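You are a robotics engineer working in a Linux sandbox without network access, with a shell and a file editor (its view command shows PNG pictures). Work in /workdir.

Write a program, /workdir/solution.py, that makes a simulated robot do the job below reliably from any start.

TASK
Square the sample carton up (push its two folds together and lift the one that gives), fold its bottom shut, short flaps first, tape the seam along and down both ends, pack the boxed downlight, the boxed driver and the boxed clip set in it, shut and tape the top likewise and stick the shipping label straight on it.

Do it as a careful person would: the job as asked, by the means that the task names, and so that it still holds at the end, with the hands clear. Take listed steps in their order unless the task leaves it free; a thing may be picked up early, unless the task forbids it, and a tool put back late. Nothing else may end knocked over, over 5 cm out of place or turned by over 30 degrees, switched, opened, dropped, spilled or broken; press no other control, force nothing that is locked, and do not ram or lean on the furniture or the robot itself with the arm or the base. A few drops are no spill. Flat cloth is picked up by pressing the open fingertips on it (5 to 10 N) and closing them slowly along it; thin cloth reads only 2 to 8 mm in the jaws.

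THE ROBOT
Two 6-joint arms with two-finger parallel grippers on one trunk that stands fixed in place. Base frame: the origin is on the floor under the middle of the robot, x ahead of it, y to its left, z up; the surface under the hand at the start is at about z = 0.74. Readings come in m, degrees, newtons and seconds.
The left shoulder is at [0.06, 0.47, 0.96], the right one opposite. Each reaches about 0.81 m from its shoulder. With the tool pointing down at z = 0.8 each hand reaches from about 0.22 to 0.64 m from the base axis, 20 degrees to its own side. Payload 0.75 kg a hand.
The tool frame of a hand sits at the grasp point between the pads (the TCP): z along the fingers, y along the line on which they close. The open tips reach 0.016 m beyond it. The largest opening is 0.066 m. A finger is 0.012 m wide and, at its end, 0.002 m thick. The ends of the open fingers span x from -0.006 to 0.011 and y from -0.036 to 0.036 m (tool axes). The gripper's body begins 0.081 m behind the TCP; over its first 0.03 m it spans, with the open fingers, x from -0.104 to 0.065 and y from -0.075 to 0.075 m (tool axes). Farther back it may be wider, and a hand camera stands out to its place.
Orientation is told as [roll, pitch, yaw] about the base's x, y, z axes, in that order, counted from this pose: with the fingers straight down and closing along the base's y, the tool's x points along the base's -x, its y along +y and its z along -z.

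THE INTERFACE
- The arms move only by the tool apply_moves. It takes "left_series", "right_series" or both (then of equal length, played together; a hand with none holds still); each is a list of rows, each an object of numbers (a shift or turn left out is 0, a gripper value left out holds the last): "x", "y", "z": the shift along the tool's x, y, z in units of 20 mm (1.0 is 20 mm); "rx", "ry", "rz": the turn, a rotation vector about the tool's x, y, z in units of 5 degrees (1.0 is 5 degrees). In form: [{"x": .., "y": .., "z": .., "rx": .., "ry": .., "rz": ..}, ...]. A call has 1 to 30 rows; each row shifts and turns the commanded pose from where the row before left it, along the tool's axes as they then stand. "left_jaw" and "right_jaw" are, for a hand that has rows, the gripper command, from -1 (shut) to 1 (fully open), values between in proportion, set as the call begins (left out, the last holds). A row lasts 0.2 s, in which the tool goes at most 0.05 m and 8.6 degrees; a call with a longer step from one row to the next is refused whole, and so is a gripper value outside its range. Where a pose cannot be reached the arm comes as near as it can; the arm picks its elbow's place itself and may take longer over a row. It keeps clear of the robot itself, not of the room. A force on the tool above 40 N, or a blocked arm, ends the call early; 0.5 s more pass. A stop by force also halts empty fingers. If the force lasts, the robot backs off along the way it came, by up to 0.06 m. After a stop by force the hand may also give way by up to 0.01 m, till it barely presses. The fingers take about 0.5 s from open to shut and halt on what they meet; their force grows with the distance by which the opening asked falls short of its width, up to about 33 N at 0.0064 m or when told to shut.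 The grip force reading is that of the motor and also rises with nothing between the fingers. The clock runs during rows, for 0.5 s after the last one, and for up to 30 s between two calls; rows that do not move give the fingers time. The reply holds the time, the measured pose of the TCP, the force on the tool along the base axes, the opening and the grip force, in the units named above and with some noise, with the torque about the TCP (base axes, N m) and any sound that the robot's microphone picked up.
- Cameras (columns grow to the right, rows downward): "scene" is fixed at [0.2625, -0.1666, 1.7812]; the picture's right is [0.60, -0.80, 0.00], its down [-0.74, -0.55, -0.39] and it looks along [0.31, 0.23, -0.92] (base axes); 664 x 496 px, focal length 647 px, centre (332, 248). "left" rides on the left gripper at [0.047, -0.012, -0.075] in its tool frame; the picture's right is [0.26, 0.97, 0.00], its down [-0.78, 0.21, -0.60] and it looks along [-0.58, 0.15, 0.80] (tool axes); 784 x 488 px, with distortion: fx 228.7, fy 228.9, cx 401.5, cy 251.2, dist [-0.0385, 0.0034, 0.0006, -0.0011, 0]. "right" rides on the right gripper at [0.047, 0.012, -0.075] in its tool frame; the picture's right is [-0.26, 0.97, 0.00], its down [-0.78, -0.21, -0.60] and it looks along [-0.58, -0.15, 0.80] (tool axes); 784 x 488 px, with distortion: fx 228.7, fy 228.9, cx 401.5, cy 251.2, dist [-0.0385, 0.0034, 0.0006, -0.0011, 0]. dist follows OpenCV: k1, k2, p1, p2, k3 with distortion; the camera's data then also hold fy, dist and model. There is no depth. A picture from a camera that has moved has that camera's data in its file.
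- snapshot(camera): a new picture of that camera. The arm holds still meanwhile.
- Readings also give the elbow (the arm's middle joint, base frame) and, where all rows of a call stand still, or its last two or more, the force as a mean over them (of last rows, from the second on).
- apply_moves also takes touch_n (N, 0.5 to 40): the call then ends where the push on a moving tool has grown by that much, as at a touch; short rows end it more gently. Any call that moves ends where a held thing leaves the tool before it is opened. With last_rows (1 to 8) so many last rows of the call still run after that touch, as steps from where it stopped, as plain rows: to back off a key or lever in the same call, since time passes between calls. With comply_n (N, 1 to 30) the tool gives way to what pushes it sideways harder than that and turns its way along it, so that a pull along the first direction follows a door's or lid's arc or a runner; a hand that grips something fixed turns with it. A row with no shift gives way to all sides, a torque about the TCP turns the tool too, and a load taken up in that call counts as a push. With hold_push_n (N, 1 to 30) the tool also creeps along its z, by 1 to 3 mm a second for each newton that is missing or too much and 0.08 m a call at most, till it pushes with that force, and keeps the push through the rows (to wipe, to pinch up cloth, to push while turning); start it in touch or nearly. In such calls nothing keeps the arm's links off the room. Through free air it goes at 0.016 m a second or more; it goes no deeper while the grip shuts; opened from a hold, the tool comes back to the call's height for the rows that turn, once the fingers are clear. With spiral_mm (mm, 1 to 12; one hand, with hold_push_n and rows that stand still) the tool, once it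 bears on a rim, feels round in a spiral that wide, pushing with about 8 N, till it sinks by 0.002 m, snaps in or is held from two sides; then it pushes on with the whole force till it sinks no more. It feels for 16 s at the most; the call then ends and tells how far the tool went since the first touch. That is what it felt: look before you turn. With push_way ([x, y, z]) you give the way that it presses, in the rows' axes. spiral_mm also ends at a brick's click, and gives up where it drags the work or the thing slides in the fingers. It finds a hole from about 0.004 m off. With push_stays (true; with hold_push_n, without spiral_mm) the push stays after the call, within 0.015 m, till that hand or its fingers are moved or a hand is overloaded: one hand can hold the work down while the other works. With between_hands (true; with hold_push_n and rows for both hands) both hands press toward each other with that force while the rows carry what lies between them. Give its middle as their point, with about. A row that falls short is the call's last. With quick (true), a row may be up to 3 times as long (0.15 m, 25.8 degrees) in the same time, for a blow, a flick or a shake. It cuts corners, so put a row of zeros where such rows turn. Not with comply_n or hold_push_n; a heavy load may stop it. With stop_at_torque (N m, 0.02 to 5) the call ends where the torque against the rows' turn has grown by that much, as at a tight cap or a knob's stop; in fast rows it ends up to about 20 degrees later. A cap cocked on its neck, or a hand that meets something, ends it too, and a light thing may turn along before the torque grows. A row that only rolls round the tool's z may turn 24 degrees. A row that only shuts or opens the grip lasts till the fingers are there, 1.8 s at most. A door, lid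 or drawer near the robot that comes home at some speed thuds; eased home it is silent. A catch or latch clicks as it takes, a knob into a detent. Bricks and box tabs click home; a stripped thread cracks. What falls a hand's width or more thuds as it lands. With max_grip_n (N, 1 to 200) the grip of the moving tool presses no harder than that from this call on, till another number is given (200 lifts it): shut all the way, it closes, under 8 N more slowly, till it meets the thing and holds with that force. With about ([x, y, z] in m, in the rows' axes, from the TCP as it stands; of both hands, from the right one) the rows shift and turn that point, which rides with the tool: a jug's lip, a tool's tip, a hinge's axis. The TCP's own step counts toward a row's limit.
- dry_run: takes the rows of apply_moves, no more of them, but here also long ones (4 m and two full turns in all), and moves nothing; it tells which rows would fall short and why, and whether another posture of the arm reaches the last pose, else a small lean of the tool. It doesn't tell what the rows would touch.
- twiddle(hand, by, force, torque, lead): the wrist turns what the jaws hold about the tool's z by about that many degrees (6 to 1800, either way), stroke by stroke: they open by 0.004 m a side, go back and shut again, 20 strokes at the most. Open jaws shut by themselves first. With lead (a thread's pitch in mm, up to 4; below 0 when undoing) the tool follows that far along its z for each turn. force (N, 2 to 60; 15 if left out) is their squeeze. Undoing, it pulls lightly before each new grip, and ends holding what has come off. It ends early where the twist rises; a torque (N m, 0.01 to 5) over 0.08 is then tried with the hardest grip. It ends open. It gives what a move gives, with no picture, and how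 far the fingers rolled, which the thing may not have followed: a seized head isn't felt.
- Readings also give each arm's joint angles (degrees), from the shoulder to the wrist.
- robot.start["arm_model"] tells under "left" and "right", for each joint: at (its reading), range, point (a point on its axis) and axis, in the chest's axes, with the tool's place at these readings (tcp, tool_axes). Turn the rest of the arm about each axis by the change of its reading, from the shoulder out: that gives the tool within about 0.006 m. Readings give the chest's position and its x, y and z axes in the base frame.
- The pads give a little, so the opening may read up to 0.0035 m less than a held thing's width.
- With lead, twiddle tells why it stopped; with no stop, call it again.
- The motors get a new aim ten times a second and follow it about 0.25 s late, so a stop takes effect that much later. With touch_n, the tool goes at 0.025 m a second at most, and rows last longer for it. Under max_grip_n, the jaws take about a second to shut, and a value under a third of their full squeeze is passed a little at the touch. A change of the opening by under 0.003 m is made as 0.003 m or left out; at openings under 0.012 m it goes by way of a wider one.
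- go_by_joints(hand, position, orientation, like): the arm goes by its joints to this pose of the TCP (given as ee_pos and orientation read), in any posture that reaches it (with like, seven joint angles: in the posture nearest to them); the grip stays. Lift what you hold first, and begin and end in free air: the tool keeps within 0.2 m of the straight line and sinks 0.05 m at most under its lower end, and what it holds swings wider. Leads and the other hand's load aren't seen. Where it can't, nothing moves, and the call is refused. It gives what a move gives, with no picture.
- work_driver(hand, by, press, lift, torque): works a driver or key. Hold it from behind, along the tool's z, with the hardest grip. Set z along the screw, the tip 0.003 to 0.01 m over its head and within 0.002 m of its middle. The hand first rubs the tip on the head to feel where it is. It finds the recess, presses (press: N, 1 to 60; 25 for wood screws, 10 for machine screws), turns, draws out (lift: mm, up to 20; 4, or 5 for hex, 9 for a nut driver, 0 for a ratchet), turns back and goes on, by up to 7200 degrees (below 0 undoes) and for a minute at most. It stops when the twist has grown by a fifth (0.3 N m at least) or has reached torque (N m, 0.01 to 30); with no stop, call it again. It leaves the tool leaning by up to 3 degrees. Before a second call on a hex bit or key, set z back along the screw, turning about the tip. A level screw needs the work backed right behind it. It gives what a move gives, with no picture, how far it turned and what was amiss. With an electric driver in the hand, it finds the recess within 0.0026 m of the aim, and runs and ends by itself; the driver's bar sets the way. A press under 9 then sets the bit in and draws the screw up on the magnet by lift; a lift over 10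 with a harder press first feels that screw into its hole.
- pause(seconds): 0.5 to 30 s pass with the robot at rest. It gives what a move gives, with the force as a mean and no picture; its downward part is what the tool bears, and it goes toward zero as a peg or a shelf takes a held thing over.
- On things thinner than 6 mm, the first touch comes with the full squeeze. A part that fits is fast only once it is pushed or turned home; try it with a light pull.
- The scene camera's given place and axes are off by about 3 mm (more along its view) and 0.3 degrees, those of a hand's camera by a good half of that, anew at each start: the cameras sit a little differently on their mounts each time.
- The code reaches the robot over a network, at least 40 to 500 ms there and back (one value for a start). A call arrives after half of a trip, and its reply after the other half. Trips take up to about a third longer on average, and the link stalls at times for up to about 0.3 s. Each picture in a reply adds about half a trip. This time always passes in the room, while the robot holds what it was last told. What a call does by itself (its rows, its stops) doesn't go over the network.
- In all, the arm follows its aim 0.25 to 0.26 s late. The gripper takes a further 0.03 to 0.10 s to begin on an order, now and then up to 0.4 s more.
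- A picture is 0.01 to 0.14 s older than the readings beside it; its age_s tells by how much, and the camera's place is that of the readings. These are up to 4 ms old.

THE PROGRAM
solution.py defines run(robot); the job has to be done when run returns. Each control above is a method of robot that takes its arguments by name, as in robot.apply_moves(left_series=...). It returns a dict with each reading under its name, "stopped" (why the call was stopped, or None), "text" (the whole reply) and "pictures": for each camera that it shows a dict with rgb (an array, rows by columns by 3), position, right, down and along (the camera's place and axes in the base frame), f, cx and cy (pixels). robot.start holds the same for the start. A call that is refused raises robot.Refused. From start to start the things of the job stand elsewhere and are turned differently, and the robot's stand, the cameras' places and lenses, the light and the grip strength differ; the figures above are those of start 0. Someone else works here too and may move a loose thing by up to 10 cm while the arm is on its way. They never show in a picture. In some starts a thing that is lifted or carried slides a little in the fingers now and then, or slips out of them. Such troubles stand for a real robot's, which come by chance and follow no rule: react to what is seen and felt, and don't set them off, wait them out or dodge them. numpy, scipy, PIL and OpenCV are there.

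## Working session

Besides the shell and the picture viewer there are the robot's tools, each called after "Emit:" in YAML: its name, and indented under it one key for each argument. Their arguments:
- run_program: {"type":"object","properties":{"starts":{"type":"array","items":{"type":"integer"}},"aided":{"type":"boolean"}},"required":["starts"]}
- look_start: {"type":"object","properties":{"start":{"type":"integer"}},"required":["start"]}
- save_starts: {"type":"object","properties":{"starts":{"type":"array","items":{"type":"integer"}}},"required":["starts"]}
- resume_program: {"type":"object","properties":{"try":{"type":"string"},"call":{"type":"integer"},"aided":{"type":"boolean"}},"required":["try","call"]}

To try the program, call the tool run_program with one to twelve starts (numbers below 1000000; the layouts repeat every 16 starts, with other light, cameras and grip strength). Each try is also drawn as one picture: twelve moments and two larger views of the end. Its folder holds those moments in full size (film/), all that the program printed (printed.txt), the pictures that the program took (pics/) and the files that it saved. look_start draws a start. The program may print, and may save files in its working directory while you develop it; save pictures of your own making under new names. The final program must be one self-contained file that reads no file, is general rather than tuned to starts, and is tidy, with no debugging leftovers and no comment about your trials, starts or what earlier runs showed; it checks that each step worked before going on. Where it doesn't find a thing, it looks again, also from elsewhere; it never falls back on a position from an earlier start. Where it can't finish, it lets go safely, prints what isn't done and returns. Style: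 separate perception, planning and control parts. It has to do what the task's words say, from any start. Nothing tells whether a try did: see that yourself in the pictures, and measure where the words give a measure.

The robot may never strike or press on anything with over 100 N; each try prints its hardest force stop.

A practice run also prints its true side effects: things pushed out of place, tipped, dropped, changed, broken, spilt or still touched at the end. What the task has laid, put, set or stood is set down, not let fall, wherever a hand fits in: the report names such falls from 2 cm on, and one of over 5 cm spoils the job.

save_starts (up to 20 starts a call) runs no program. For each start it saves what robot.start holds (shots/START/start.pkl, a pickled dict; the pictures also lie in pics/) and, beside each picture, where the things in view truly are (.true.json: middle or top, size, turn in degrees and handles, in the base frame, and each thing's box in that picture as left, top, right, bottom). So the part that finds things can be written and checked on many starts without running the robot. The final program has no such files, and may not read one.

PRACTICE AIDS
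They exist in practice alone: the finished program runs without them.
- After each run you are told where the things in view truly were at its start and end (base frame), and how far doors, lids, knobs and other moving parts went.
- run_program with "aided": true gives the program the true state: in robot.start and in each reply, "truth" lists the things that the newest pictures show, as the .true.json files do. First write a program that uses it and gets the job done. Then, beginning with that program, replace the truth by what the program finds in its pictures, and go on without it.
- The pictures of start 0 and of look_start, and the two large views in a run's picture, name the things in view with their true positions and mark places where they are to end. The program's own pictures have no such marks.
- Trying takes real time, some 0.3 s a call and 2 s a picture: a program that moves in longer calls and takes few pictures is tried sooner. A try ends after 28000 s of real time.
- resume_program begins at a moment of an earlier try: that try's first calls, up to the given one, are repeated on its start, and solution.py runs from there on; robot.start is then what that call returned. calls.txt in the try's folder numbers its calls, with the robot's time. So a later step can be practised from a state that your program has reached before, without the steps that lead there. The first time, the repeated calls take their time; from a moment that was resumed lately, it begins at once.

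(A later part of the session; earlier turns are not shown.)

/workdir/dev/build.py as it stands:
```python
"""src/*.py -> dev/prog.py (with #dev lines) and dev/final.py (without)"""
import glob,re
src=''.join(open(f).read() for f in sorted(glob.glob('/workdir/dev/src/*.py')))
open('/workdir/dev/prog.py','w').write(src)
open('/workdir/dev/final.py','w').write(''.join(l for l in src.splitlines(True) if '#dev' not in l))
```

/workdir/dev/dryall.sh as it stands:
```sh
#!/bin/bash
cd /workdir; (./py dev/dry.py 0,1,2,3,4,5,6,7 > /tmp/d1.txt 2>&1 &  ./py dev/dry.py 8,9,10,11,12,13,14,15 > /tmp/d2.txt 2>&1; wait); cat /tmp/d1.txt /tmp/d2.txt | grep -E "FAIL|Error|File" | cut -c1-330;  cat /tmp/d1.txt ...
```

```bash
cd /workdir && dev/dryall.sh; echo; cat dev/stub.py; cat dev/logs.sh dev/tl.sh dev/seams.py dev/lastpics.py
```

```text
B near (pick_box) 30 x6;B near (set_down) 31 x4;G left (tape_top) 10 x32;hands (dab) 9 x16;hands (fold_short_flaps) 2 x32;hands (press) 4 x32;l carton (put_in) -2 x48;l downlight (overbend) 6 x2;l downlight (tumble) 5 x1;l fixt (bend_far_flap) 8 x14;l fixt (pick_box) 5 x4;l joint (pick_box) 4 x1;l joint (press_label) 4 x1;l joint (put_in) 1 x1;l joint (set_down) 4 x1;r carton (lay_label) -1 x16;r fixt (lay_label) 8 x6;r joint (pick_box) 3 x1;r sing (tape_top) 6 x3;
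import sys; sys.path.insert(0,'/workdir/dev')
import harness
def run(robot): harness.run(robot,tries=3)
#!/bin/bash
# logs.sh RUN [grep-pattern] [width]
for d in $(ls -d /workdir/runs/${1}*); do echo "## $(basename $d)"; grep -E "${2:-.}" $d/log.txt | sed -E 's/np.float64//g; s/ +/ /g; s/\[ /[/g; s/ \]/]/g; s#/workdir/dev/##g' | cut -c1-${3:-230}; done
#!/bin/bash
# tl.sh RUN_startN : compact taping log
python3 - "$@" <<'P'
import re,sys,glob
for d in sorted(sum((glob.glob('/workdir/runs/'+a) for a in sys.argv[1:]),[])):
    out=['##',d.split('/')[-1]]; pr=[]
    for l in open(d+'/log.txt'):
        l=re.sub(r' +',' ',l).replace('[ ','[').replace(' ]',']'); call=l.split('/')[0]
        m=re.search(r' pry (\S+) borne (\S+) op (\S+)',l)
        if m: pr.append(m.groups())
        m=re.search(r' G (.*?) true \[(.*?)\]',l)
        if m:
            tag=m[1].split(); p=[int(v) for v in m[2].split()]; at='(%d %d)'%tuple(p[1:]); b=''
            if pr: b='%s%s@%d'%(pr[0][1][1:]+'>' if len(pr)>1 and tag[0]=='run' else '',pr[-1][1].lstrip('0'),float(pr[-1][0])); op=pr[-1][2]; pr=[]
            if tag[0]=='ready': out.append('\n  %s%s %s'%('F' if p[0]<0 else 'N',call,at))
            elif tag[0]=='z': out.append('%s op%s'%(b,op)+(' OFF' if tag[3]=='-1' else ''))
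            elif tag[0]=='seen': out.append('saw %s %s %s'%(tag[1],tag[2],at))
            elif tag[0]=='run': out.append('| %s %s'%(b,at)+(' OFF' if tag[2]=='p-1' else ''))
            elif tag[0] in('on','end'): out.append('T%s'%at)
        m=re.search(r' seam \[(.*?)\] \[(.*?)\] \[(.*?)\]',l)
        if m: out.append('\n  => [%s] %d [%s]'%(m[1],min(map(int,m[2].split())),m[3]))
        if 'TROUBLE' in l: out.append('\n  '+l[:150].strip())
    print(' '.join(out))
P
"""seams.py RUN:call,... : rectified walls/top from the views of see_seam"""
from walls import *
def views_at(r,call):
    i=[k for k,m in enumerate(r.meta) if m['call']<=call][-1]; V=[r.view(k) for k in range(i-6,i+1)]
    m=[v.meta for v in V if v.meta['cp'] is not None][-1]; o,R,_=m['cp']; th=m['ang'].get('th',90); c=o+R@np.array([0,-0.085*cos(th),0.00175+0.085*sin(th)])
    C=upright_carton(*c[:2],SEAM+wrap(bearing(R[:,1])-SEAM,180),90,[90]*4,c[2]<0.83)
    return V,C
if __name__=='__main__':
    rows=[]
    for a in sys.argv[1:]:
        run,call=a.split(':'); V,C=views_at(Run(run),int(call)); F=C.frame
        rows.append(np.hstack([np.pad(rect(V[k],F,[e*END,0,LID],Y,-Z,(-.05,.05),(-.01,.075),0.0007),((0,4),(0,4),(0,0))) for k,e in ((3,-1),(4,-1),(1,1),(5,1),(6,1))]))
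    Image.fromarray(np.vstack(rows)).save('/workdir/pics/m.png')
import sys,glob
from PIL import Image
d=sorted(glob.glob('/workdir/runs/%s*'%sys.argv[1]))[-1]; F=sorted(glob.glob(d+'/pics/*.png'))[-int(sys.argv[2]):]
ims=[]
for f in F:
    im=Image.open(f); w,h=im.size
    ims.append(im.crop((200,0,620,400)) if 'scene' not in f else im.crop((220,80,500,346)).resize((420,400),Image.BICUBIC))
o=Image.new('RGB',(420*len(ims),400)); [o.paste(x,(420*i,0)) for i,x in enumerate(ims)]; o.save('/workdir/pics/m.png')
```

```bash
cd /workdir && python3 dev/build.py && rm -rf dev/src_102 && cp -r dev/src dev/src_102 && cp dev/stub.py solution.py && df -h /workdir | tail -1 && du -sh runs
```

```text
/dev/vda        252G   11G   71G  13% /
8.6G	runs
```

Emit:
run_program:
  starts: [32,36,37,39,40,41,45,46,47,34,35,11]
  aided: true

```text
start 32: the program ran to its end; ended at 2112 s after 987 calls; force stops 0; side effects: none; picture: runs/102_start32/film.png
truly, at the start (base frame, m): sample carton middle [0.475, 0.081, 0.742], turned -90.0 degrees; boxed downlight middle [0.659, 0.42, 0.761], turned 134.0 degrees; sample carton inside top [0.43, 0.081, 0.828], turned -90.0 degrees; boxed driver middle [0.39, 0.306, 0.756], turned -177.0 degrees; boxed clip set middle [0.688, 0.228, 0.755], turned -43.0 degrees; shipping label middle [0.71, -0.204, 0.815], turned -90.0 degrees; sample carton back bottom flap middle [0.381, -0.089, 0.752], turned to 0.0 degrees (shut 90.0, open 0.0); sample carton back wall middle [0.475, -0.089, 0.752], turned to 178.0 degrees (shut 90.0, open 0.0); sample carton front bottom flap middle [0.381, 0.081, 0.742], turned to 0.0 degrees (shut 90.0, open 0.0); sample carton left bottom flap middle [0.385, 0.116, 0.749],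 turned to 0.0 degrees (shut 90.0, open 0.0); sample carton left wall middle [0.475, 0.116, 0.749], turned to 2.0 degrees (shut 90.0, open 0.0); sample carton back top flap middle [0.569, -0.089, 0.752], turned to 0.0 degrees (shut 90.0, open 0.0); sample carton front top flap middle [0.569, 0.081, 0.742], turned to 0.0 degrees (shut 90.0, open 0.0); sample carton left top flap middle [0.565, 0.116, 0.749], turned to 0.0 degrees (shut 90.0, open 0.0); red tape gun middle [0.499, -0.357, 0.769], turned 5.0 degrees
truly, at the end (base frame, m): sample carton middle [0.379, -0.114, 0.792], turned 149.0 degrees; shipping label middle [0.4, -0.071, 0.845], turned -121.0 degrees
truly, parts that move: sample carton back bottom flap turns from 90 (shut) to 0 (open) degrees: 0 at the start, -0.2 to 90.4 on the way, 90 at the end; sample carton back wall turns from 90 (shut) to 0 (open) degrees: 178 at the start, 45.9 to 178 on the way, 92.2 at the end; sample carton front bottom flap turns from 90 (shut) to 0 (open) degrees: 0 at the start, -0.2 to 90.4 on the way, 90 at the end; sample carton left bottom flap turns from 90 (shut) to 0 (open) degrees: 0 at the start, 0 to 153.5 on the way, 89.7 at the end; sample carton left wall turns from 90 (shut) to 0 (open) degrees: 2 at the start, 2 to 134.1 on the way, 87.8 at the end; sample carton back top flap turns from 90 (shut) to 0 (open) degrees: 0 at the start, -3.6 to 90.3 on the way, 89.9 at the end; sample carton front top flap turns from 90 (shut) to 0 (open) degrees: 0 at the start, -1.8 to 90.3 on the way, 90 at the end; sample carton left top flap turns from 90 (shut) to 0 (open) degrees: 0 at the start, 0 to 124.4 on the way, 89.8 at the end
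Trouble: the driver is not in the hand

start 36: the program ran to its end; ended at 2508 s after 1109 calls; force stops 0; side effects: none; picture: runs/102_start36/film.png
truly, at the start (base frame, m): sample carton middle [0.394, -0.026, 0.742], turned -96.0 degrees; boxed downlight middle [0.493, 0.248, 0.761], turned -69.0 degrees; sample carton inside top [0.35, -0.021, 0.828], turned -96.0 degrees; boxed driver middle [0.589, 0.053, 0.756], turned 93.0 degrees; boxed clip set middle [0.275, 0.23, 0.755], turned 177.0 degrees; shipping label middle [0.584, -0.246, 0.815], turned -89.0 degrees; sample carton back bottom flap middle [0.282, -0.185, 0.752], turned to 0.0 degrees (shut 90.0, open 0.0); sample carton back wall middle [0.376, -0.195, 0.752], turned to 178.0 degrees (shut 90.0, open 0.0); sample carton front bottom flap middle [0.301, -0.016, 0.742], turned to 0.0 degrees (shut 90.0, open 0.0); sample carton left bottom flap middle [0.308, 0.019, 0.749], turned to 0.0 degrees (shut 90.0, open 0.0); sample carton left wall middle [0.398, 0.009, 0.749], turned to 2.0 degrees (shut 90.0, open 0.0); sample carton back top flap middle [0.469, -0.205, 0.752], turned to 0.0 degrees (shut 90.0, open 0.0); sample carton front top flap middle [0.487, -0.036, 0.742], turned to 0.0 degrees (shut 90.0, open 0.0); sample carton left top flap middle [0.487, -0.001, 0.749], turned to 0.0 degrees (shut 90.0, open 0.0); label feeder middle [0.61, -0.246, 0.777], turned -89.0 degrees; red tape gun middle [0.456, -0.438, 0.769], turned 6.0 degrees
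truly, at the end (base frame, m): sample carton middle [0.344, -0.12, 0.792], turned 151.0 degrees; shipping label middle [0.363, -0.076, 0.845], turned -119.0 degrees; red tape gun middle [0.447, -0.434, 0.769], turned 7.0 degrees
truly, parts that move: sample carton back bottom flap turns from 90 (shut) to 0 (open) degrees: 0 at the start, -0.4 to 90.4 on the way, 89.8 at the end; sample carton back wall turns from 90 (shut) to 0 (open) degrees: 178 at the start, 45 to 178 on the way, 92.1 at the end; sample carton front bottom flap turns from 90 (shut) to 0 (open) degrees: 0 at the start, -0.5 to 90.4 on the way, 90 at the end; sample carton left bottom flap turns from 90 (shut) to 0 (open) degrees: 0 at the start, 0 to 154.3 on the way, 89.7 at the end; sample carton left wall turns from 90 (shut) to 0 (open) degrees: 2 at the start, 2 to 135 on the way, 87.9 at the end; sample carton back top flap turns from 90 (shut) to 0 (open) degrees: 0 at the start, -2.7 to 90.3 on the way, 89.8 at the end; sample carton front top flap turns from 90 (shut) to 0 (open) degrees: 0 at the start, -2.5 to 90.3 on the way, 90.1 at the end; sample carton left top flap turns from 90 (shut) to 0 (open) degrees: 0 at the start, 0 to 119.8 on the way, 89.8 at the end

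start 37: the program ran to its end; ended at 2346 s after 1294 calls; force stops 0; side effects: none; picture: runs/102_start37/film.png
truly, at the start (base frame, m): sample carton middle [0.375, 0.131, 0.742], turned -90.0 degrees; boxed downlight middle [0.588, 0.186, 0.761], turned -106.0 degrees; sample carton inside top [0.33, 0.131, 0.828], turned -90.0 degrees; boxed driver middle [0.493, 0.364, 0.756], turned 97.0 degrees; boxed clip set middle [0.281, 0.358, 0.755], turned -4.0 degrees; shipping label middle [0.61, -0.154, 0.815], turned -90.0 degrees; sample carton back bottom flap middle [0.281, -0.039, 0.752], turned to 0.0 degrees (shut 90.0, open 0.0); sample carton back wall middle [0.375, -0.039, 0.752], turned to 178.0 degrees (shut 90.0, open 0.0); sample carton front bottom flap middle [0.281, 0.131, 0.742], turned to 0.0 degrees (shut 90.0, open 0.0); sample carton left bottom flap middle [0.285, 0.166, 0.749], turned to 0.0 degrees (shut 90.0, open 0.0); sample carton left wall middle [0.375, 0.166, 0.749], turned to 2.0 degrees (shut 90.0, open 0.0); sample carton back top flap middle [0.469, -0.039, 0.752], turned to 0.0 degrees (shut 90.0, open 0.0); sample carton front top flap middle [0.469, 0.131, 0.742], turned to 0.0 degrees (shut 90.0, open 0.0); sample carton left top flap middle [0.465, 0.166, 0.749], turned to 0.0 degrees (shut 90.0, open 0.0); red tape gun middle [0.399, -0.307, 0.769], turned 5.0 degrees; label feeder middle [0.636, -0.154, 0.777], turned -90.0 degrees
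truly, at the end (base frame, m): sample carton middle [0.347, -0.068, 0.792], turned 150.0 degrees; shipping label middle [0.368, -0.027, 0.845], turned -120.0 degrees; red tape gun middle [0.397, -0.299, 0.769], turned 10.0 degrees
truly, parts that move: sample carton back bottom flap turns from 90 (shut) to 0 (open) degrees: 0 at the start, 0 to 90.4 on the way, 89.9 at the end; sample carton back wall turns from 90 (shut) to 0 (open) degrees: 178 at the start, 45 to 178 on the way, 92.1 at the end; sample carton front bottom flap turns from 90 (shut) to 0 (open) degrees: 0 at the start, 0 to 90.4 on the way, 90 at the end; sample carton left bottom flap turns from 90 (shut) to 0 (open) degrees: 0 at the start, 0 to 153.9 on the way, 89.7 at the end; sample carton left wall turns from 90 (shut) to 0 (open) degrees: 2 at the start, 2 to 135 on the way, 87.9 at the end; sample carton back top flap turns from 90 (shut) to 0 (open) degrees: 0 at the start, -3.6 to 90.3 on the way, 89.9 at the end; sample carton front top flap turns from 90 (shut) to 0 (open) degrees: 0 at the start, -2.6 to 90.3 on the way, 90.1 at the end; sample carton left top flap turns from 90 (shut) to 0 (open) degrees: 0 at the start, 0 to 124.3 on the way, 89.9 at the end
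Not done: some of a seam is still bare

start 39: the program ran to its end; ended at 1839 s after 960 calls; force stops 0; side effects: none; picture: runs/102_start39/film.png
truly, at the start (base frame, m): sample carton middle [0.407, -0.105, 0.742], turned -85.0 degrees; boxed downlight middle [0.489, 0.127, 0.761], turned 63.0 degrees; sample carton inside top [0.362, -0.109, 0.828], turned -85.0 degrees; boxed driver middle [0.293, 0.184, 0.756], turned -12.0 degrees; boxed clip set middle [0.301, 0.083, 0.755], turned -99.0 degrees; shipping label middle [0.67, -0.392, 0.815], turned -99.0 degrees; sample carton back bottom flap middle [0.327, -0.283, 0.752], turned to 0.0 degrees (shut 90.0, open 0.0); sample carton back wall middle [0.421, -0.275, 0.752], turned to 178.0 degrees (shut 90.0, open 0.0); sample carton left bottom flap middle [0.314, -0.078, 0.749], turned to 0.0 degrees (shut 90.0, open 0.0); sample carton left wall middle [0.404, -0.07, 0.749], turned to 2.0 degrees (shut 90.0, open 0.0); sample carton front bottom flap middle [0.313, -0.113, 0.742], turned to 0.0 degrees (shut 90.0, open 0.0); sample carton left top flap middle [0.493, -0.063, 0.749], turned to 0.0 degrees (shut 90.0, open 0.0); sample carton back top flap middle [0.514, -0.267, 0.752], turned to 0.0 degrees (shut 90.0, open 0.0); sample carton front top flap middle [0.5, -0.098, 0.742], turned to 0.0 degrees (shut 90.0, open 0.0); red tape gun middle [0.374, -0.59, 0.769], turned 13.0 degrees; leaflet middle [0.739, -0.026, 0.873], turned -94.0 degrees
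truly, at the end (base frame, m): sample carton middle [0.351, -0.118, 0.792], turned 150.0 degrees; shipping label middle [0.366, -0.072, 0.845], turned -119.0 degrees; red tape gun middle [0.368, -0.578, 0.769], turned 17.0 degrees
truly, parts that move: sample carton back bottom flap turns from 90 (shut) to 0 (open) degrees: 0 at the start, -0.1 to 90.4 on the way, 90 at the end; sample carton back wall turns from 90 (shut) to 0 (open) degrees: 178 at the start, 45 to 178 on the way, 92.2 at the end; sample carton left bottom flap turns from 90 (shut) to 0 (open) degrees: 0 at the start, 0 to 154.2 on the way, 89.7 at the end; sample carton left wall turns from 90 (shut) to 0 (open) degrees: 2 at the start, 2 to 135 on the way, 87.8 at the end; sample carton front bottom flap turns from 90 (shut) to 0 (open) degrees: 0 at the start, 0 to 90.4 on the way, 90 at the end; sample carton left top flap turns from 90 (shut) to 0 (open) degrees: 0 at the start, 0 to 124.4 on the way, 89.8 at the end; sample carton back top flap turns from 90 (shut) to 0 (open) degrees: 0 at the start, -2.9 to 90.3 on the way, 89.9 at the end; sample carton front top flap turns from 90 (shut) to 0 (open) degrees: 0 at the start, -2.2 to 90.3 on the way, 90.1 at the end

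start 40: the program ran to its end; ended at 2168 s after 772 calls; force stops 0; side effects: none; picture: runs/102_start40/film.png
truly, at the start (base frame, m): sample carton middle [0.391, -0.049, 0.742], turned -79.0 degrees; boxed downlight middle [0.553, 0.284, 0.761], turned 2.0 degrees; sample carton inside top [0.347, -0.058, 0.828], turned -79.0 degrees; boxed driver middle [0.575, 0.043, 0.756], turned -52.0 degrees; boxed clip set middle [0.278, 0.346, 0.755], turned -19.0 degrees; shipping label middle [0.628, -0.265, 0.815], turned -97.0 degrees; sample carton front bottom flap middle [0.299, -0.067, 0.742], turned to 0.0 degrees (shut 90.0, open 0.0); sample carton left bottom flap middle [0.296, -0.032, 0.749], turned to 0.0 degrees (shut 90.0, open 0.0); sample carton left wall middle [0.385, -0.015, 0.749], turned to 2.0 degrees (shut 90.0, open 0.0); sample carton back bottom flap middle [0.33, -0.234, 0.752], turned to 0.0 degrees (shut 90.0, open 0.0); sample carton back wall middle [0.423, -0.216, 0.752], turned to 178.0 degrees (shut 90.0, open 0.0); sample carton left top flap middle [0.473, 0.002, 0.749], turned to 0.0 degrees (shut 90.0, open 0.0); sample carton front top flap middle [0.483, -0.032, 0.742], turned to 0.0 degrees (shut 90.0, open 0.0); sample carton back top flap middle [0.515, -0.199, 0.752], turned to 0.0 degrees (shut 90.0, open 0.0); label feeder middle [0.653, -0.268, 0.777], turned -97.0 degrees
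truly, at the end (base frame, m): sample carton middle [0.345, -0.114, 0.876], turned -28.0 degrees; boxed downlight middle [0.553, 0.284, 0.761], turned 2.0 degrees; sample carton inside top [0.385, -0.037, 0.921], turned -28.0 degrees; boxed driver middle [0.587, 0.38, 0.756], turned 0.0 degrees; boxed clip set middle [0.278, 0.346, 0.755], turned -19.0 degrees; shipping label middle [0.628, -0.265, 0.815], turned -97.0 degrees; sample carton front bottom flap middle [0.365, -0.076, 0.927], turned to 90.3 degrees (shut 90.0, open 0.0)
truly, parts that move: sample carton front bottom flap turns from 90 (shut) to 0 (open) degrees: 0 at the start, 0 to 90.4 on the way, 90.3 at the end; sample carton left bottom flap turns from 90 (shut) to 0 (open) degrees: 0 at the start, 0 to 153.6 on the way, 93.1 at the end; sample carton left wall turns from 90 (shut) to 0 (open) degrees: 2 at the start, 2 to 135 on the way, 87.7 at the end; sample carton back bottom flap turns from 90 (shut) to 0 (open) degrees: 0 at the start, 0 to 90.4 on the way, 90.3 at the end; sample carton back wall turns from 90 (shut) to 0 (open) degrees: 178 at the start, 45 to 178 on the way, 92.3 at the end; sample carton left top flap turns from 90 (shut) to 0 (open) degrees: 0 at the start, 0 to 0 on the way, -0 at the end; sample carton front top flap turns from 90 (shut) to 0 (open) degrees: 0 at the start, -2.5 to 2.6 on the way, -0 at the end; sample carton back top flap turns from 90 (shut) to 0 (open) degrees: 0 at the start, -1 to 4.5 on the way, 0.4 at the end
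Trouble: a move was stopped: stopped in row 13 (right hand): the held thing left the tool; the commanded pose is now the measured one
Trouble: the tape gun is not to be seen
Trouble: the tape gun is not to be seen
Trouble: the tape gun is not to be seen
Trouble: the tape gun is not to be seen
Trouble: the tape gun is not to be seen
Trouble: the tape gun is not to be seen
Trouble: the tape gun is not to be seen
Trouble: the tape gun is not to be seen
Trouble: the tape gun is not to be seen
Trouble: the tape gun is not to be seen
Trouble: the tape gun is not to be seen
Trouble: the tape gun is not to be seen
Trouble: the tape gun is not to be seen
Trouble: the tape gun is not to be seen

start 41: the program ran to its end; ended at 2131 s after 920 calls; force stops 0; side effects: none; picture: runs/102_start41/film.png
truly, at the start (base frame, m): sample carton middle [0.375, -0.019, 0.742], turned -90.0 degrees; boxed downlight middle [0.545, 0.195, 0.761], turned -158.0 degrees; sample carton inside top [0.33, -0.019, 0.828], turned -90.0 degrees; boxed driver middle [0.396, 0.333, 0.756], turned -171.0 degrees; boxed clip set middle [0.391, 0.218, 0.755], turned 64.0 degrees; shipping label middle [0.61, -0.304, 0.815], turned -90.0 degrees; sample carton back wall middle [0.375, -0.189, 0.752], turned to 178.0 degrees (shut 90.0, open 0.0); sample carton back bottom flap middle [0.281, -0.189, 0.752], turned to 0.0 degrees (shut 90.0, open 0.0); sample carton front bottom flap middle [0.281, -0.019, 0.742], turned to 0.0 degrees (shut 90.0, open 0.0); sample carton left bottom flap middle [0.285, 0.016, 0.749], turned to 0.0 degrees (shut 90.0, open 0.0); sample carton left wall middle [0.375, 0.016, 0.749], turned to 2.0 degrees (shut 90.0, open 0.0); sample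 carton back top flap middle [0.469, -0.189, 0.752], turned to 0.0 degrees (shut 90.0, open 0.0); sample carton front top flap middle [0.469, -0.019, 0.742], turned to 0.0 degrees (shut 90.0, open 0.0); sample carton left top flap middle [0.465, 0.016, 0.749], turned to 0.0 degrees (shut 90.0, open 0.0); red tape gun middle [0.399, -0.457, 0.769], turned 5.0 degrees; label feeder middle [0.636, -0.304, 0.777], turned -90.0 degrees
truly, at the end (base frame, m): sample carton middle [0.347, -0.117, 0.792], turned 150.0 degrees; shipping label middle [0.366, -0.075, 0.845], turned -121.0 degrees; red tape gun middle [0.4, -0.451, 0.769], turned 7.0 degrees
truly, parts that move: sample carton back wall turns from 90 (shut) to 0 (open) degrees: 178 at the start, 45 to 178 on the way, 92.1 at the end; sample carton back bottom flap turns from 90 (shut) to 0 (open) degrees: 0 at the start, -0.4 to 90.4 on the way, 89.9 at the end; sample carton front bottom flap turns from 90 (shut) to 0 (open) degrees: 0 at the start, -0.1 to 90.4 on the way, 90 at the end; sample carton left bottom flap turns from 90 (shut) to 0 (open) degrees: 0 at the start, 0 to 153.9 on the way, 89.7 at the end; sample carton left wall turns from 90 (shut) to 0 (open) degrees: 2 at the start, 2 to 135 on the way, 87.9 at the end; sample carton back top flap turns from 90 (shut) to 0 (open) degrees: 0 at the start, -1.9 to 90.3 on the way, 89.9 at the end; sample carton front top flap turns from 90 (shut) to 0 (open) degrees: 0 at the start, -2.9 to 90.3 on the way, 90.1 at the end; sample carton left top flap turns from 90 (shut) to 0 (open) degrees: 0 at the start, 0 to 123.6 on the way, 89.9 at the end

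start 45: the program ran to its end; ended at 1839 s after 991 calls; force stops 0; side effects: none; picture: runs/102_start45/film.png
truly, at the start (base frame, m): sample carton middle [0.35, -0.073, 0.742], turned -103.0 degrees; boxed downlight middle [0.545, 0.239, 0.761], turned 69.0 degrees; sample carton inside top [0.306, -0.063, 0.828], turned -103.0 degrees; boxed driver middle [0.356, 0.312, 0.756], turned 36.0 degrees; boxed clip set middle [0.263, 0.189, 0.755], turned -166.0 degrees; shipping label middle [0.723, -0.276, 0.815], turned -102.0 degrees; sample carton left wall middle [0.357, -0.039, 0.749], turned to 2.0 degrees (shut 90.0, open 0.0); sample carton left bottom flap middle [0.27, -0.019, 0.749], turned to 0.0 degrees (shut 90.0, open 0.0); sample carton left top flap middle [0.445, -0.059, 0.749], turned to 0.0 degrees (shut 90.0, open 0.0); sample carton front bottom flap middle [0.258, -0.052, 0.742], turned to 0.0 degrees (shut 90.0, open 0.0); sample carton back bottom flap middle [0.22, -0.218, 0.752], turned to 0.0 degrees (shut 90.0, open 0.0); sample carton front top flap middle [0.441, -0.094, 0.742], turned to 0.0 degrees (shut 90.0, open 0.0); sample carton back wall middle [0.312, -0.239, 0.752], turned to 178.0 degrees (shut 90.0, open 0.0); sample carton back top flap middle [0.403, -0.259, 0.752], turned to 0.0 degrees (shut 90.0, open 0.0); leaflet middle [0.751, 0.037, 0.873], turned -95.0 degrees
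truly, at the end (base frame, m): sample carton middle [0.348, -0.117, 0.792], turned 150.0 degrees; shipping label middle [0.366, -0.072, 0.845], turned -119.0 degrees; red tape gun middle [0.472, -0.42, 0.769], turned 14.0 degrees
truly, parts that move: sample carton left wall turns from 90 (shut) to 0 (open) degrees: 2 at the start, 2 to 135 on the way, 87.8 at the end; sample carton left bottom flap turns from 90 (shut) to 0 (open) degrees: 0 at the start, 0 to 153.5 on the way, 89.7 at the end; sample carton left top flap turns from 90 (shut) to 0 (open) degrees: 0 at the start, 0 to 124.4 on the way, 89.9 at the end; sample carton front bottom flap turns from 90 (shut) to 0 (open) degrees: 0 at the start, -0.1 to 90.4 on the way, 90 at the end; sample carton back bottom flap turns from 90 (shut) to 0 (open) degrees: 0 at the start, -0.4 to 90.4 on the way, 89.9 at the end; sample carton front top flap turns from 90 (shut) to 0 (open) degrees: 0 at the start, -2.2 to 90.3 on the way, 90.1 at the end; sample carton back wall turns from 90 (shut) to 0 (open) degrees: 178 at the start, 45 to 178 on the way, 92.2 at the end; sample carton back top flap turns from 90 (shut) to 0 (open) degrees: 0 at the start, -2.8 to 90.3 on the way, 89.9 at the end
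Trouble: the clip set is not in the hand

start 46: the program ran to its end; ended at 546 s after 322 calls; force stops 0; side effects: none; picture: runs/102_start46/film.png
truly, at the start (base frame, m): sample carton middle [0.413, -0.025, 0.742], turned -68.0 degrees; boxed downlight middle [0.536, 0.162, 0.761], turned -4.0 degrees; sample carton inside top [0.372, -0.042, 0.828], turned -68.0 degrees; boxed driver middle [0.61, 0.044, 0.756], turned -107.0 degrees; boxed clip set middle [0.585, 0.306, 0.755], turned -115.0 degrees; shipping label middle [0.68, -0.275, 0.815], turned -115.0 degrees; sample carton back bottom flap middle [0.39, -0.217, 0.752], turned to 0.0 degrees (shut 90.0, open 0.0); sample carton front bottom flap middle [0.326, -0.06, 0.742], turned to 0.0 degrees (shut 90.0, open 0.0); sample carton left bottom flap middle [0.316, -0.026, 0.749], turned to 0.0 degrees (shut 90.0, open 0.0); sample carton left top flap middle [0.483, 0.042, 0.749], turned to 0.0 degrees (shut 90.0, open 0.0); sample carton left wall middle [0.4, 0.008, 0.749], turned to 2.0 degrees (shut 90.0, open 0.0); sample carton back wall middle [0.477, -0.182, 0.752], turned to 178.0 degrees (shut 90.0, open 0.0); sample carton front top flap middle [0.5, 0.011, 0.742], turned to 0.0 degrees (shut 90.0, open 0.0); sample carton back top flap middle [0.564, -0.147, 0.752], turned to 0.0 degrees (shut 90.0, open 0.0); red tape gun middle [0.371, -0.418, 0.769], turned 6.0 degrees; leaflet middle [0.764, 0.056, 0.873], turned -90.0 degrees
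truly, at the end (base frame, m): boxed downlight middle [0.536, 0.162, 0.761], turned -4.0 degrees; sample carton inside top [0.372, -0.042, 0.828], turned -68.0 degrees; boxed driver middle [0.61, 0.044, 0.756], turned -107.0 degrees; boxed clip set middle [0.585, 0.306, 0.755], turned -115.0 degrees; shipping label middle [0.68, -0.275, 0.815], turned -115.0 degrees; red tape gun middle [0.371, -0.418, 0.769], turned 6.0 degrees
truly, parts that move: sample carton back bottom flap turns from 90 (shut) to 0 (open) degrees: 0 at the start, 0 to 0 on the way, 0 at the end; sample carton front bottom flap turns from 90 (shut) to 0 (open) degrees: 0 at the start, 0 to 0 on the way, 0 at the end; sample carton left bottom flap turns from 90 (shut) to 0 (open) degrees: 0 at the start, 0 to 0 on the way, 0 at the end; sample carton left top flap turns from 90 (shut) to 0 (open) degrees: 0 at the start, 0 to 0 on the way, 0 at the end; sample carton left wall turns from 90 (shut) to 0 (open) degrees: 2 at the start, 2 to 2 on the way, 2 at the end; sample carton back wall turns from 90 (shut) to 0 (open) degrees: 178 at the start, 178 to 178 on the way, 178 at the end; sample carton front top flap turns from 90 (shut) to 0 (open) degrees: 0 at the start, 0 to 0 on the way, 0 at the end; sample carton back top flap turns from 90 (shut) to 0 (open) degrees: 0 at the start, 0 to 0 on the way, 0 at the end
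Trouble: the downlight is not to be seen
Trouble: the downlight is not to be seen
Trouble: the downlight is not to be seen

start 47: the program ran to its end; ended at 2031 s after 935 calls; force stops 0; side effects: none; picture: runs/102_start47/film.png
truly, at the start (base frame, m): sample carton middle [0.441, 0.066, 0.742], turned -95.0 degrees; boxed downlight middle [0.574, 0.36, 0.761], turned 77.0 degrees; sample carton inside top [0.396, 0.07, 0.828], turned -95.0 degrees; boxed driver middle [0.454, 0.291, 0.756], turned -92.0 degrees; boxed clip set middle [0.341, 0.255, 0.755], turned 166.0 degrees; shipping label middle [0.705, -0.274, 0.815], turned -112.0 degrees; sample carton back bottom flap middle [0.332, -0.095, 0.752], turned to 0.0 degrees (shut 90.0, open 0.0); sample carton back wall middle [0.426, -0.103, 0.752], turned to 178.0 degrees (shut 90.0, open 0.0); sample carton front bottom flap middle [0.347, 0.075, 0.742], turned to 0.0 degrees (shut 90.0, open 0.0); sample carton left bottom flap middle [0.354, 0.109, 0.749], turned to 0.0 degrees (shut 90.0, open 0.0); sample carton back top flap middle [0.519, -0.111, 0.752], turned to 0.0 degrees (shut 90.0, open 0.0); sample carton left wall middle [0.444, 0.101, 0.749], turned to 2.0 degrees (shut 90.0, open 0.0); sample carton front top flap middle [0.534, 0.058, 0.742], turned to 0.0 degrees (shut 90.0, open 0.0); sample carton left top flap middle [0.534, 0.093, 0.749], turned to 0.0 degrees (shut 90.0, open 0.0); red tape gun middle [0.443, -0.366, 0.769], turned 8.0 degrees
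truly, at the end (base frame, m): sample carton middle [0.34, -0.116, 0.792], turned 150.0 degrees; shipping label middle [0.357, -0.074, 0.845], turned -121.0 degrees; red tape gun middle [0.444, -0.367, 0.769], turned 9.0 degrees
truly, parts that move: sample carton back bottom flap turns from 90 (shut) to 0 (open) degrees: 0 at the start, -0.1 to 90.4 on the way, 89.9 at the end; sample carton back wall turns from 90 (shut) to 0 (open) degrees: 178 at the start, 45 to 178 on the way, 92.1 at the end; sample carton front bottom flap turns from 90 (shut) to 0 (open) degrees: 0 at the start, 0 to 90.4 on the way, 90 at the end; sample carton left bottom flap turns from 90 (shut) to 0 (open) degrees: 0 at the start, 0 to 153.5 on the way, 89.7 at the end; sample carton back top flap turns from 90 (shut) to 0 (open) degrees: 0 at the start, -5.1 to 90.3 on the way, 89.9 at the end; sample carton left wall turns from 90 (shut) to 0 (open) degrees: 2 at the start, 2 to 135 on the way, 87.9 at the end; sample carton front top flap turns from 90 (shut) to 0 (open) degrees: 0 at the start, -3.6 to 90.3 on the way, 90.1 at the end; sample carton left top flap turns from 90 (shut) to 0 (open) degrees: 0 at the start, 0 to 123.1 on the way, 89.8 at the end
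Trouble: a move was stopped: stopped in row 4 (left hand): the held thing left the tool; the commanded pose is now the measured one

start 34: the program ran to its end; ended at 2480 s after 1111 calls; force stops 0; side effects: none; picture: runs/102_start34/film.png
truly, at the start (base frame, m): sample carton middle [0.375, -0.019, 0.742], turned -90.0 degrees; boxed downlight middle [0.459, 0.278, 0.761], turned -105.0 degrees; sample carton inside top [0.33, -0.019, 0.828], turned -90.0 degrees; boxed driver middle [0.582, -0.021, 0.756], turned 45.0 degrees; boxed clip set middle [0.221, 0.209, 0.755], turned -92.0 degrees; shipping label middle [0.61, -0.304, 0.815], turned -90.0 degrees; sample carton back wall middle [0.375, -0.189, 0.752], turned to 178.0 degrees (shut 90.0, open 0.0); sample carton back bottom flap middle [0.281, -0.189, 0.752], turned to 0.0 degrees (shut 90.0, open 0.0); sample carton front bottom flap middle [0.281, -0.019, 0.742], turned to 0.0 degrees (shut 90.0, open 0.0); sample carton left bottom flap middle [0.285, 0.016, 0.749], turned to 0.0 degrees (shut 90.0, open 0.0); sample carton left wall middle [0.375, 0.016, 0.749], turned to 2.0 degrees (shut 90.0, open 0.0); sample carton back top flap middle [0.469, -0.189, 0.752], turned to 0.0 degrees (shut 90.0, open 0.0); sample carton left top flap middle [0.465, 0.016, 0.749], turned to 0.0 degrees (shut 90.0, open 0.0); sample carton front top flap middle [0.469, -0.019, 0.742], turned to 0.0 degrees (shut 90.0, open 0.0); leaflet middle [0.764, 0.056, 0.873], turned -90.0 degrees; red tape gun middle [0.399, -0.457, 0.769], turned 5.0 degrees
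truly, at the end (base frame, m): sample carton middle [0.345, -0.121, 0.792], turned 150.0 degrees; shipping label middle [0.365, -0.078, 0.845], turned -120.0 degrees; red tape gun middle [0.394, -0.458, 0.769], turned 9.0 degrees
truly, parts that move: sample carton back wall turns from 90 (shut) to 0 (open) degrees: 178 at the start, 45 to 178 on the way, 92.2 at the end; sample carton back bottom flap turns from 90 (shut) to 0 (open) degrees: 0 at the start, 0 to 90.4 on the way, 90 at the end; sample carton front bottom flap turns from 90 (shut) to 0 (open) degrees: 0 at the start, -0.1 to 90.4 on the way, 90 at the end; sample carton left bottom flap turns from 90 (shut) to 0 (open) degrees: 0 at the start, 0 to 154.1 on the way, 89.7 at the end; sample carton left wall turns from 90 (shut) to 0 (open) degrees: 2 at the start, 2 to 135 on the way, 87.8 at the end; sample carton back top flap turns from 90 (shut) to 0 (open) degrees: 0 at the start, -3.6 to 90.3 on the way, 89.8 at the end; sample carton left top flap turns from 90 (shut) to 0 (open) degrees: 0 at the start, 0 to 121.4 on the way, 89.8 at the end; sample carton front top flap turns from 90 (shut) to 0 (open) degrees: 0 at the start, -2.4 to 90.3 on the way, 90.1 at the end

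start 35: the program ran to its end; ended at 1876 s after 918 calls; force stops 0; side effects: none; picture: runs/102_start35/film.png
truly, at the start (base frame, m): sample carton middle [0.375, -0.019, 0.742], turned -90.0 degrees; boxed downlight middle [0.511, 0.307, 0.761], turned -18.0 degrees; sample carton inside top [0.33, -0.019, 0.828], turned -90.0 degrees; boxed driver middle [0.406, 0.17, 0.756], turned 120.0 degrees; boxed clip set middle [0.256, 0.273, 0.755], turned -83.0 degrees; shipping label middle [0.61, -0.304, 0.815], turned -90.0 degrees; sample carton back wall middle [0.375, -0.189, 0.752], turned to 178.0 degrees (shut 90.0, open 0.0); sample carton front bottom flap middle [0.281, -0.019, 0.742], turned to 0.0 degrees (shut 90.0, open 0.0); sample carton left wall middle [0.375, 0.016, 0.749], turned to 2.0 degrees (shut 90.0, open 0.0); sample carton back bottom flap middle [0.281, -0.189, 0.752], turned to 0.0 degrees (shut 90.0, open 0.0); sample carton left bottom flap middle [0.285, 0.016, 0.749], turned to 0.0 degrees (shut 90.0, open 0.0); sample carton front top flap middle [0.469, -0.019, 0.742], turned to 0.0 degrees (shut 90.0, open 0.0); sample carton back top flap middle [0.469, -0.189, 0.752], turned to 0.0 degrees (shut 90.0, open 0.0); sample carton left top flap middle [0.465, 0.016, 0.749], turned to 0.0 degrees (shut 90.0, open 0.0)
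truly, at the end (base frame, m): sample carton middle [0.343, -0.121, 0.792], turned 150.0 degrees; shipping label middle [0.362, -0.079, 0.845], turned -120.0 degrees; red tape gun middle [0.397, -0.453, 0.769], turned 3.0 degrees
truly, parts that move: sample carton back wall turns from 90 (shut) to 0 (open) degrees: 178 at the start, 45 to 178 on the way, 92.2 at the end; sample carton front bottom flap turns from 90 (shut) to 0 (open) degrees: 0 at the start, -0.1 to 90.4 on the way, 90 at the end; sample carton left wall turns from 90 (shut) to 0 (open) degrees: 2 at the start, 2 to 135 on the way, 87.8 at the end; sample carton back bottom flap turns from 90 (shut) to 0 (open) degrees: 0 at the start, -0.3 to 90.4 on the way, 89.9 at the end; sample carton left bottom flap turns from 90 (shut) to 0 (open) degrees: 0 at the start, 0 to 153.6 on the way, 89.7 at the end; sample carton front top flap turns from 90 (shut) to 0 (open) degrees: 0 at the start, -2.6 to 90.3 on the way, 90.1 at the end; sample carton back top flap turns from 90 (shut) to 0 (open) degrees: 0 at the start, -3.8 to 90.3 on the way, 89.9 at the end; sample carton left top flap turns from 90 (shut) to 0 (open) degrees: 0 at the start, 0 to 122.2 on the way, 89.8 at the end
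Trouble: a move was stopped: stopped in row 5 (left hand): the held thing left the tool; the commanded pose is now the measured one

start 11: the program ran to its end; ended at 1759 s after 912 calls; force stops 0; side effects: none; picture: runs/102_start11/film.png
truly, at the start (base frame, m): sample carton middle [0.378, 0.009, 0.742], turned -102.0 degrees; boxed downlight middle [0.495, 0.324, 0.761], turned -60.0 degrees; sample carton inside top [0.334, 0.018, 0.828], turned -102.0 degrees; boxed driver middle [0.305, 0.422, 0.756], turned 6.0 degrees; boxed clip set middle [0.321, 0.292, 0.755], turned -37.0 degrees; shipping label middle [0.66, -0.255, 0.815], turned -91.0 degrees; sample carton back wall middle [0.343, -0.158, 0.752], turned to 178.0 degrees (shut 90.0, open 0.0); sample carton back bottom flap middle [0.251, -0.138, 0.752], turned to 0.0 degrees (shut 90.0, open 0.0); sample carton left wall middle [0.385, 0.043, 0.749], turned to 2.0 degrees (shut 90.0, open 0.0); sample carton back top flap middle [0.434, -0.177, 0.752], turned to 0.0 degrees (shut 90.0, open 0.0); sample carton front bottom flap middle [0.286, 0.028, 0.742], turned to 0.0 degrees (shut 90.0, open 0.0); sample carton left bottom flap middle [0.297, 0.062, 0.749], turned to 0.0 degrees (shut 90.0, open 0.0); sample carton front top flap middle [0.469, -0.011, 0.742], turned to 0.0 degrees (shut 90.0, open 0.0); sample carton left top flap middle [0.473, 0.024, 0.749], turned to 0.0 degrees (shut 90.0, open 0.0); leaflet middle [0.727, 0.136, 0.873], turned -86.0 degrees; red tape gun middle [0.428, -0.428, 0.769], turned -16.0 degrees
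truly, at the end (base frame, m): sample carton middle [0.344, -0.122, 0.792], turned 151.0 degrees; shipping label middle [0.363, -0.079, 0.845], turned -120.0 degrees; red tape gun middle [0.424, -0.415, 0.769], turned -12.0 degrees
truly, parts that move: sample carton back wall turns from 90 (shut) to 0 (open) degrees: 178 at the start, 45 to 178 on the way, 92.1 at the end; sample carton back bottom flap turns from 90 (shut) to 0 (open) degrees: 0 at the start, -0.4 to 90.4 on the way, 89.9 at the end; sample carton left wall turns from 90 (shut) to 0 (open) degrees: 2 at the start, 2 to 135 on the way, 87.9 at the end; sample carton back top flap turns from 90 (shut) to 0 (open) degrees: 0 at the start, -1.7 to 90.3 on the way, 89.9 at the end; sample carton front bottom flap turns from 90 (shut) to 0 (open) degrees: 0 at the start, -0.2 to 90.4 on the way, 90 at the end; sample carton left bottom flap turns from 90 (shut) to 0 (open) degrees: 0 at the start, 0 to 153.8 on the way, 89.7 at the end; sample carton front top flap turns from 90 (shut) to 0 (open) degrees: 0 at the start, -3.3 to 90.3 on the way, 90.1 at the end; sample carton left top flap turns from 90 (shut) to 0 (open) degrees: 0 at the start, 0 to 123 on the way, 89.9 at the end
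Trouble: the driver has been moved
```

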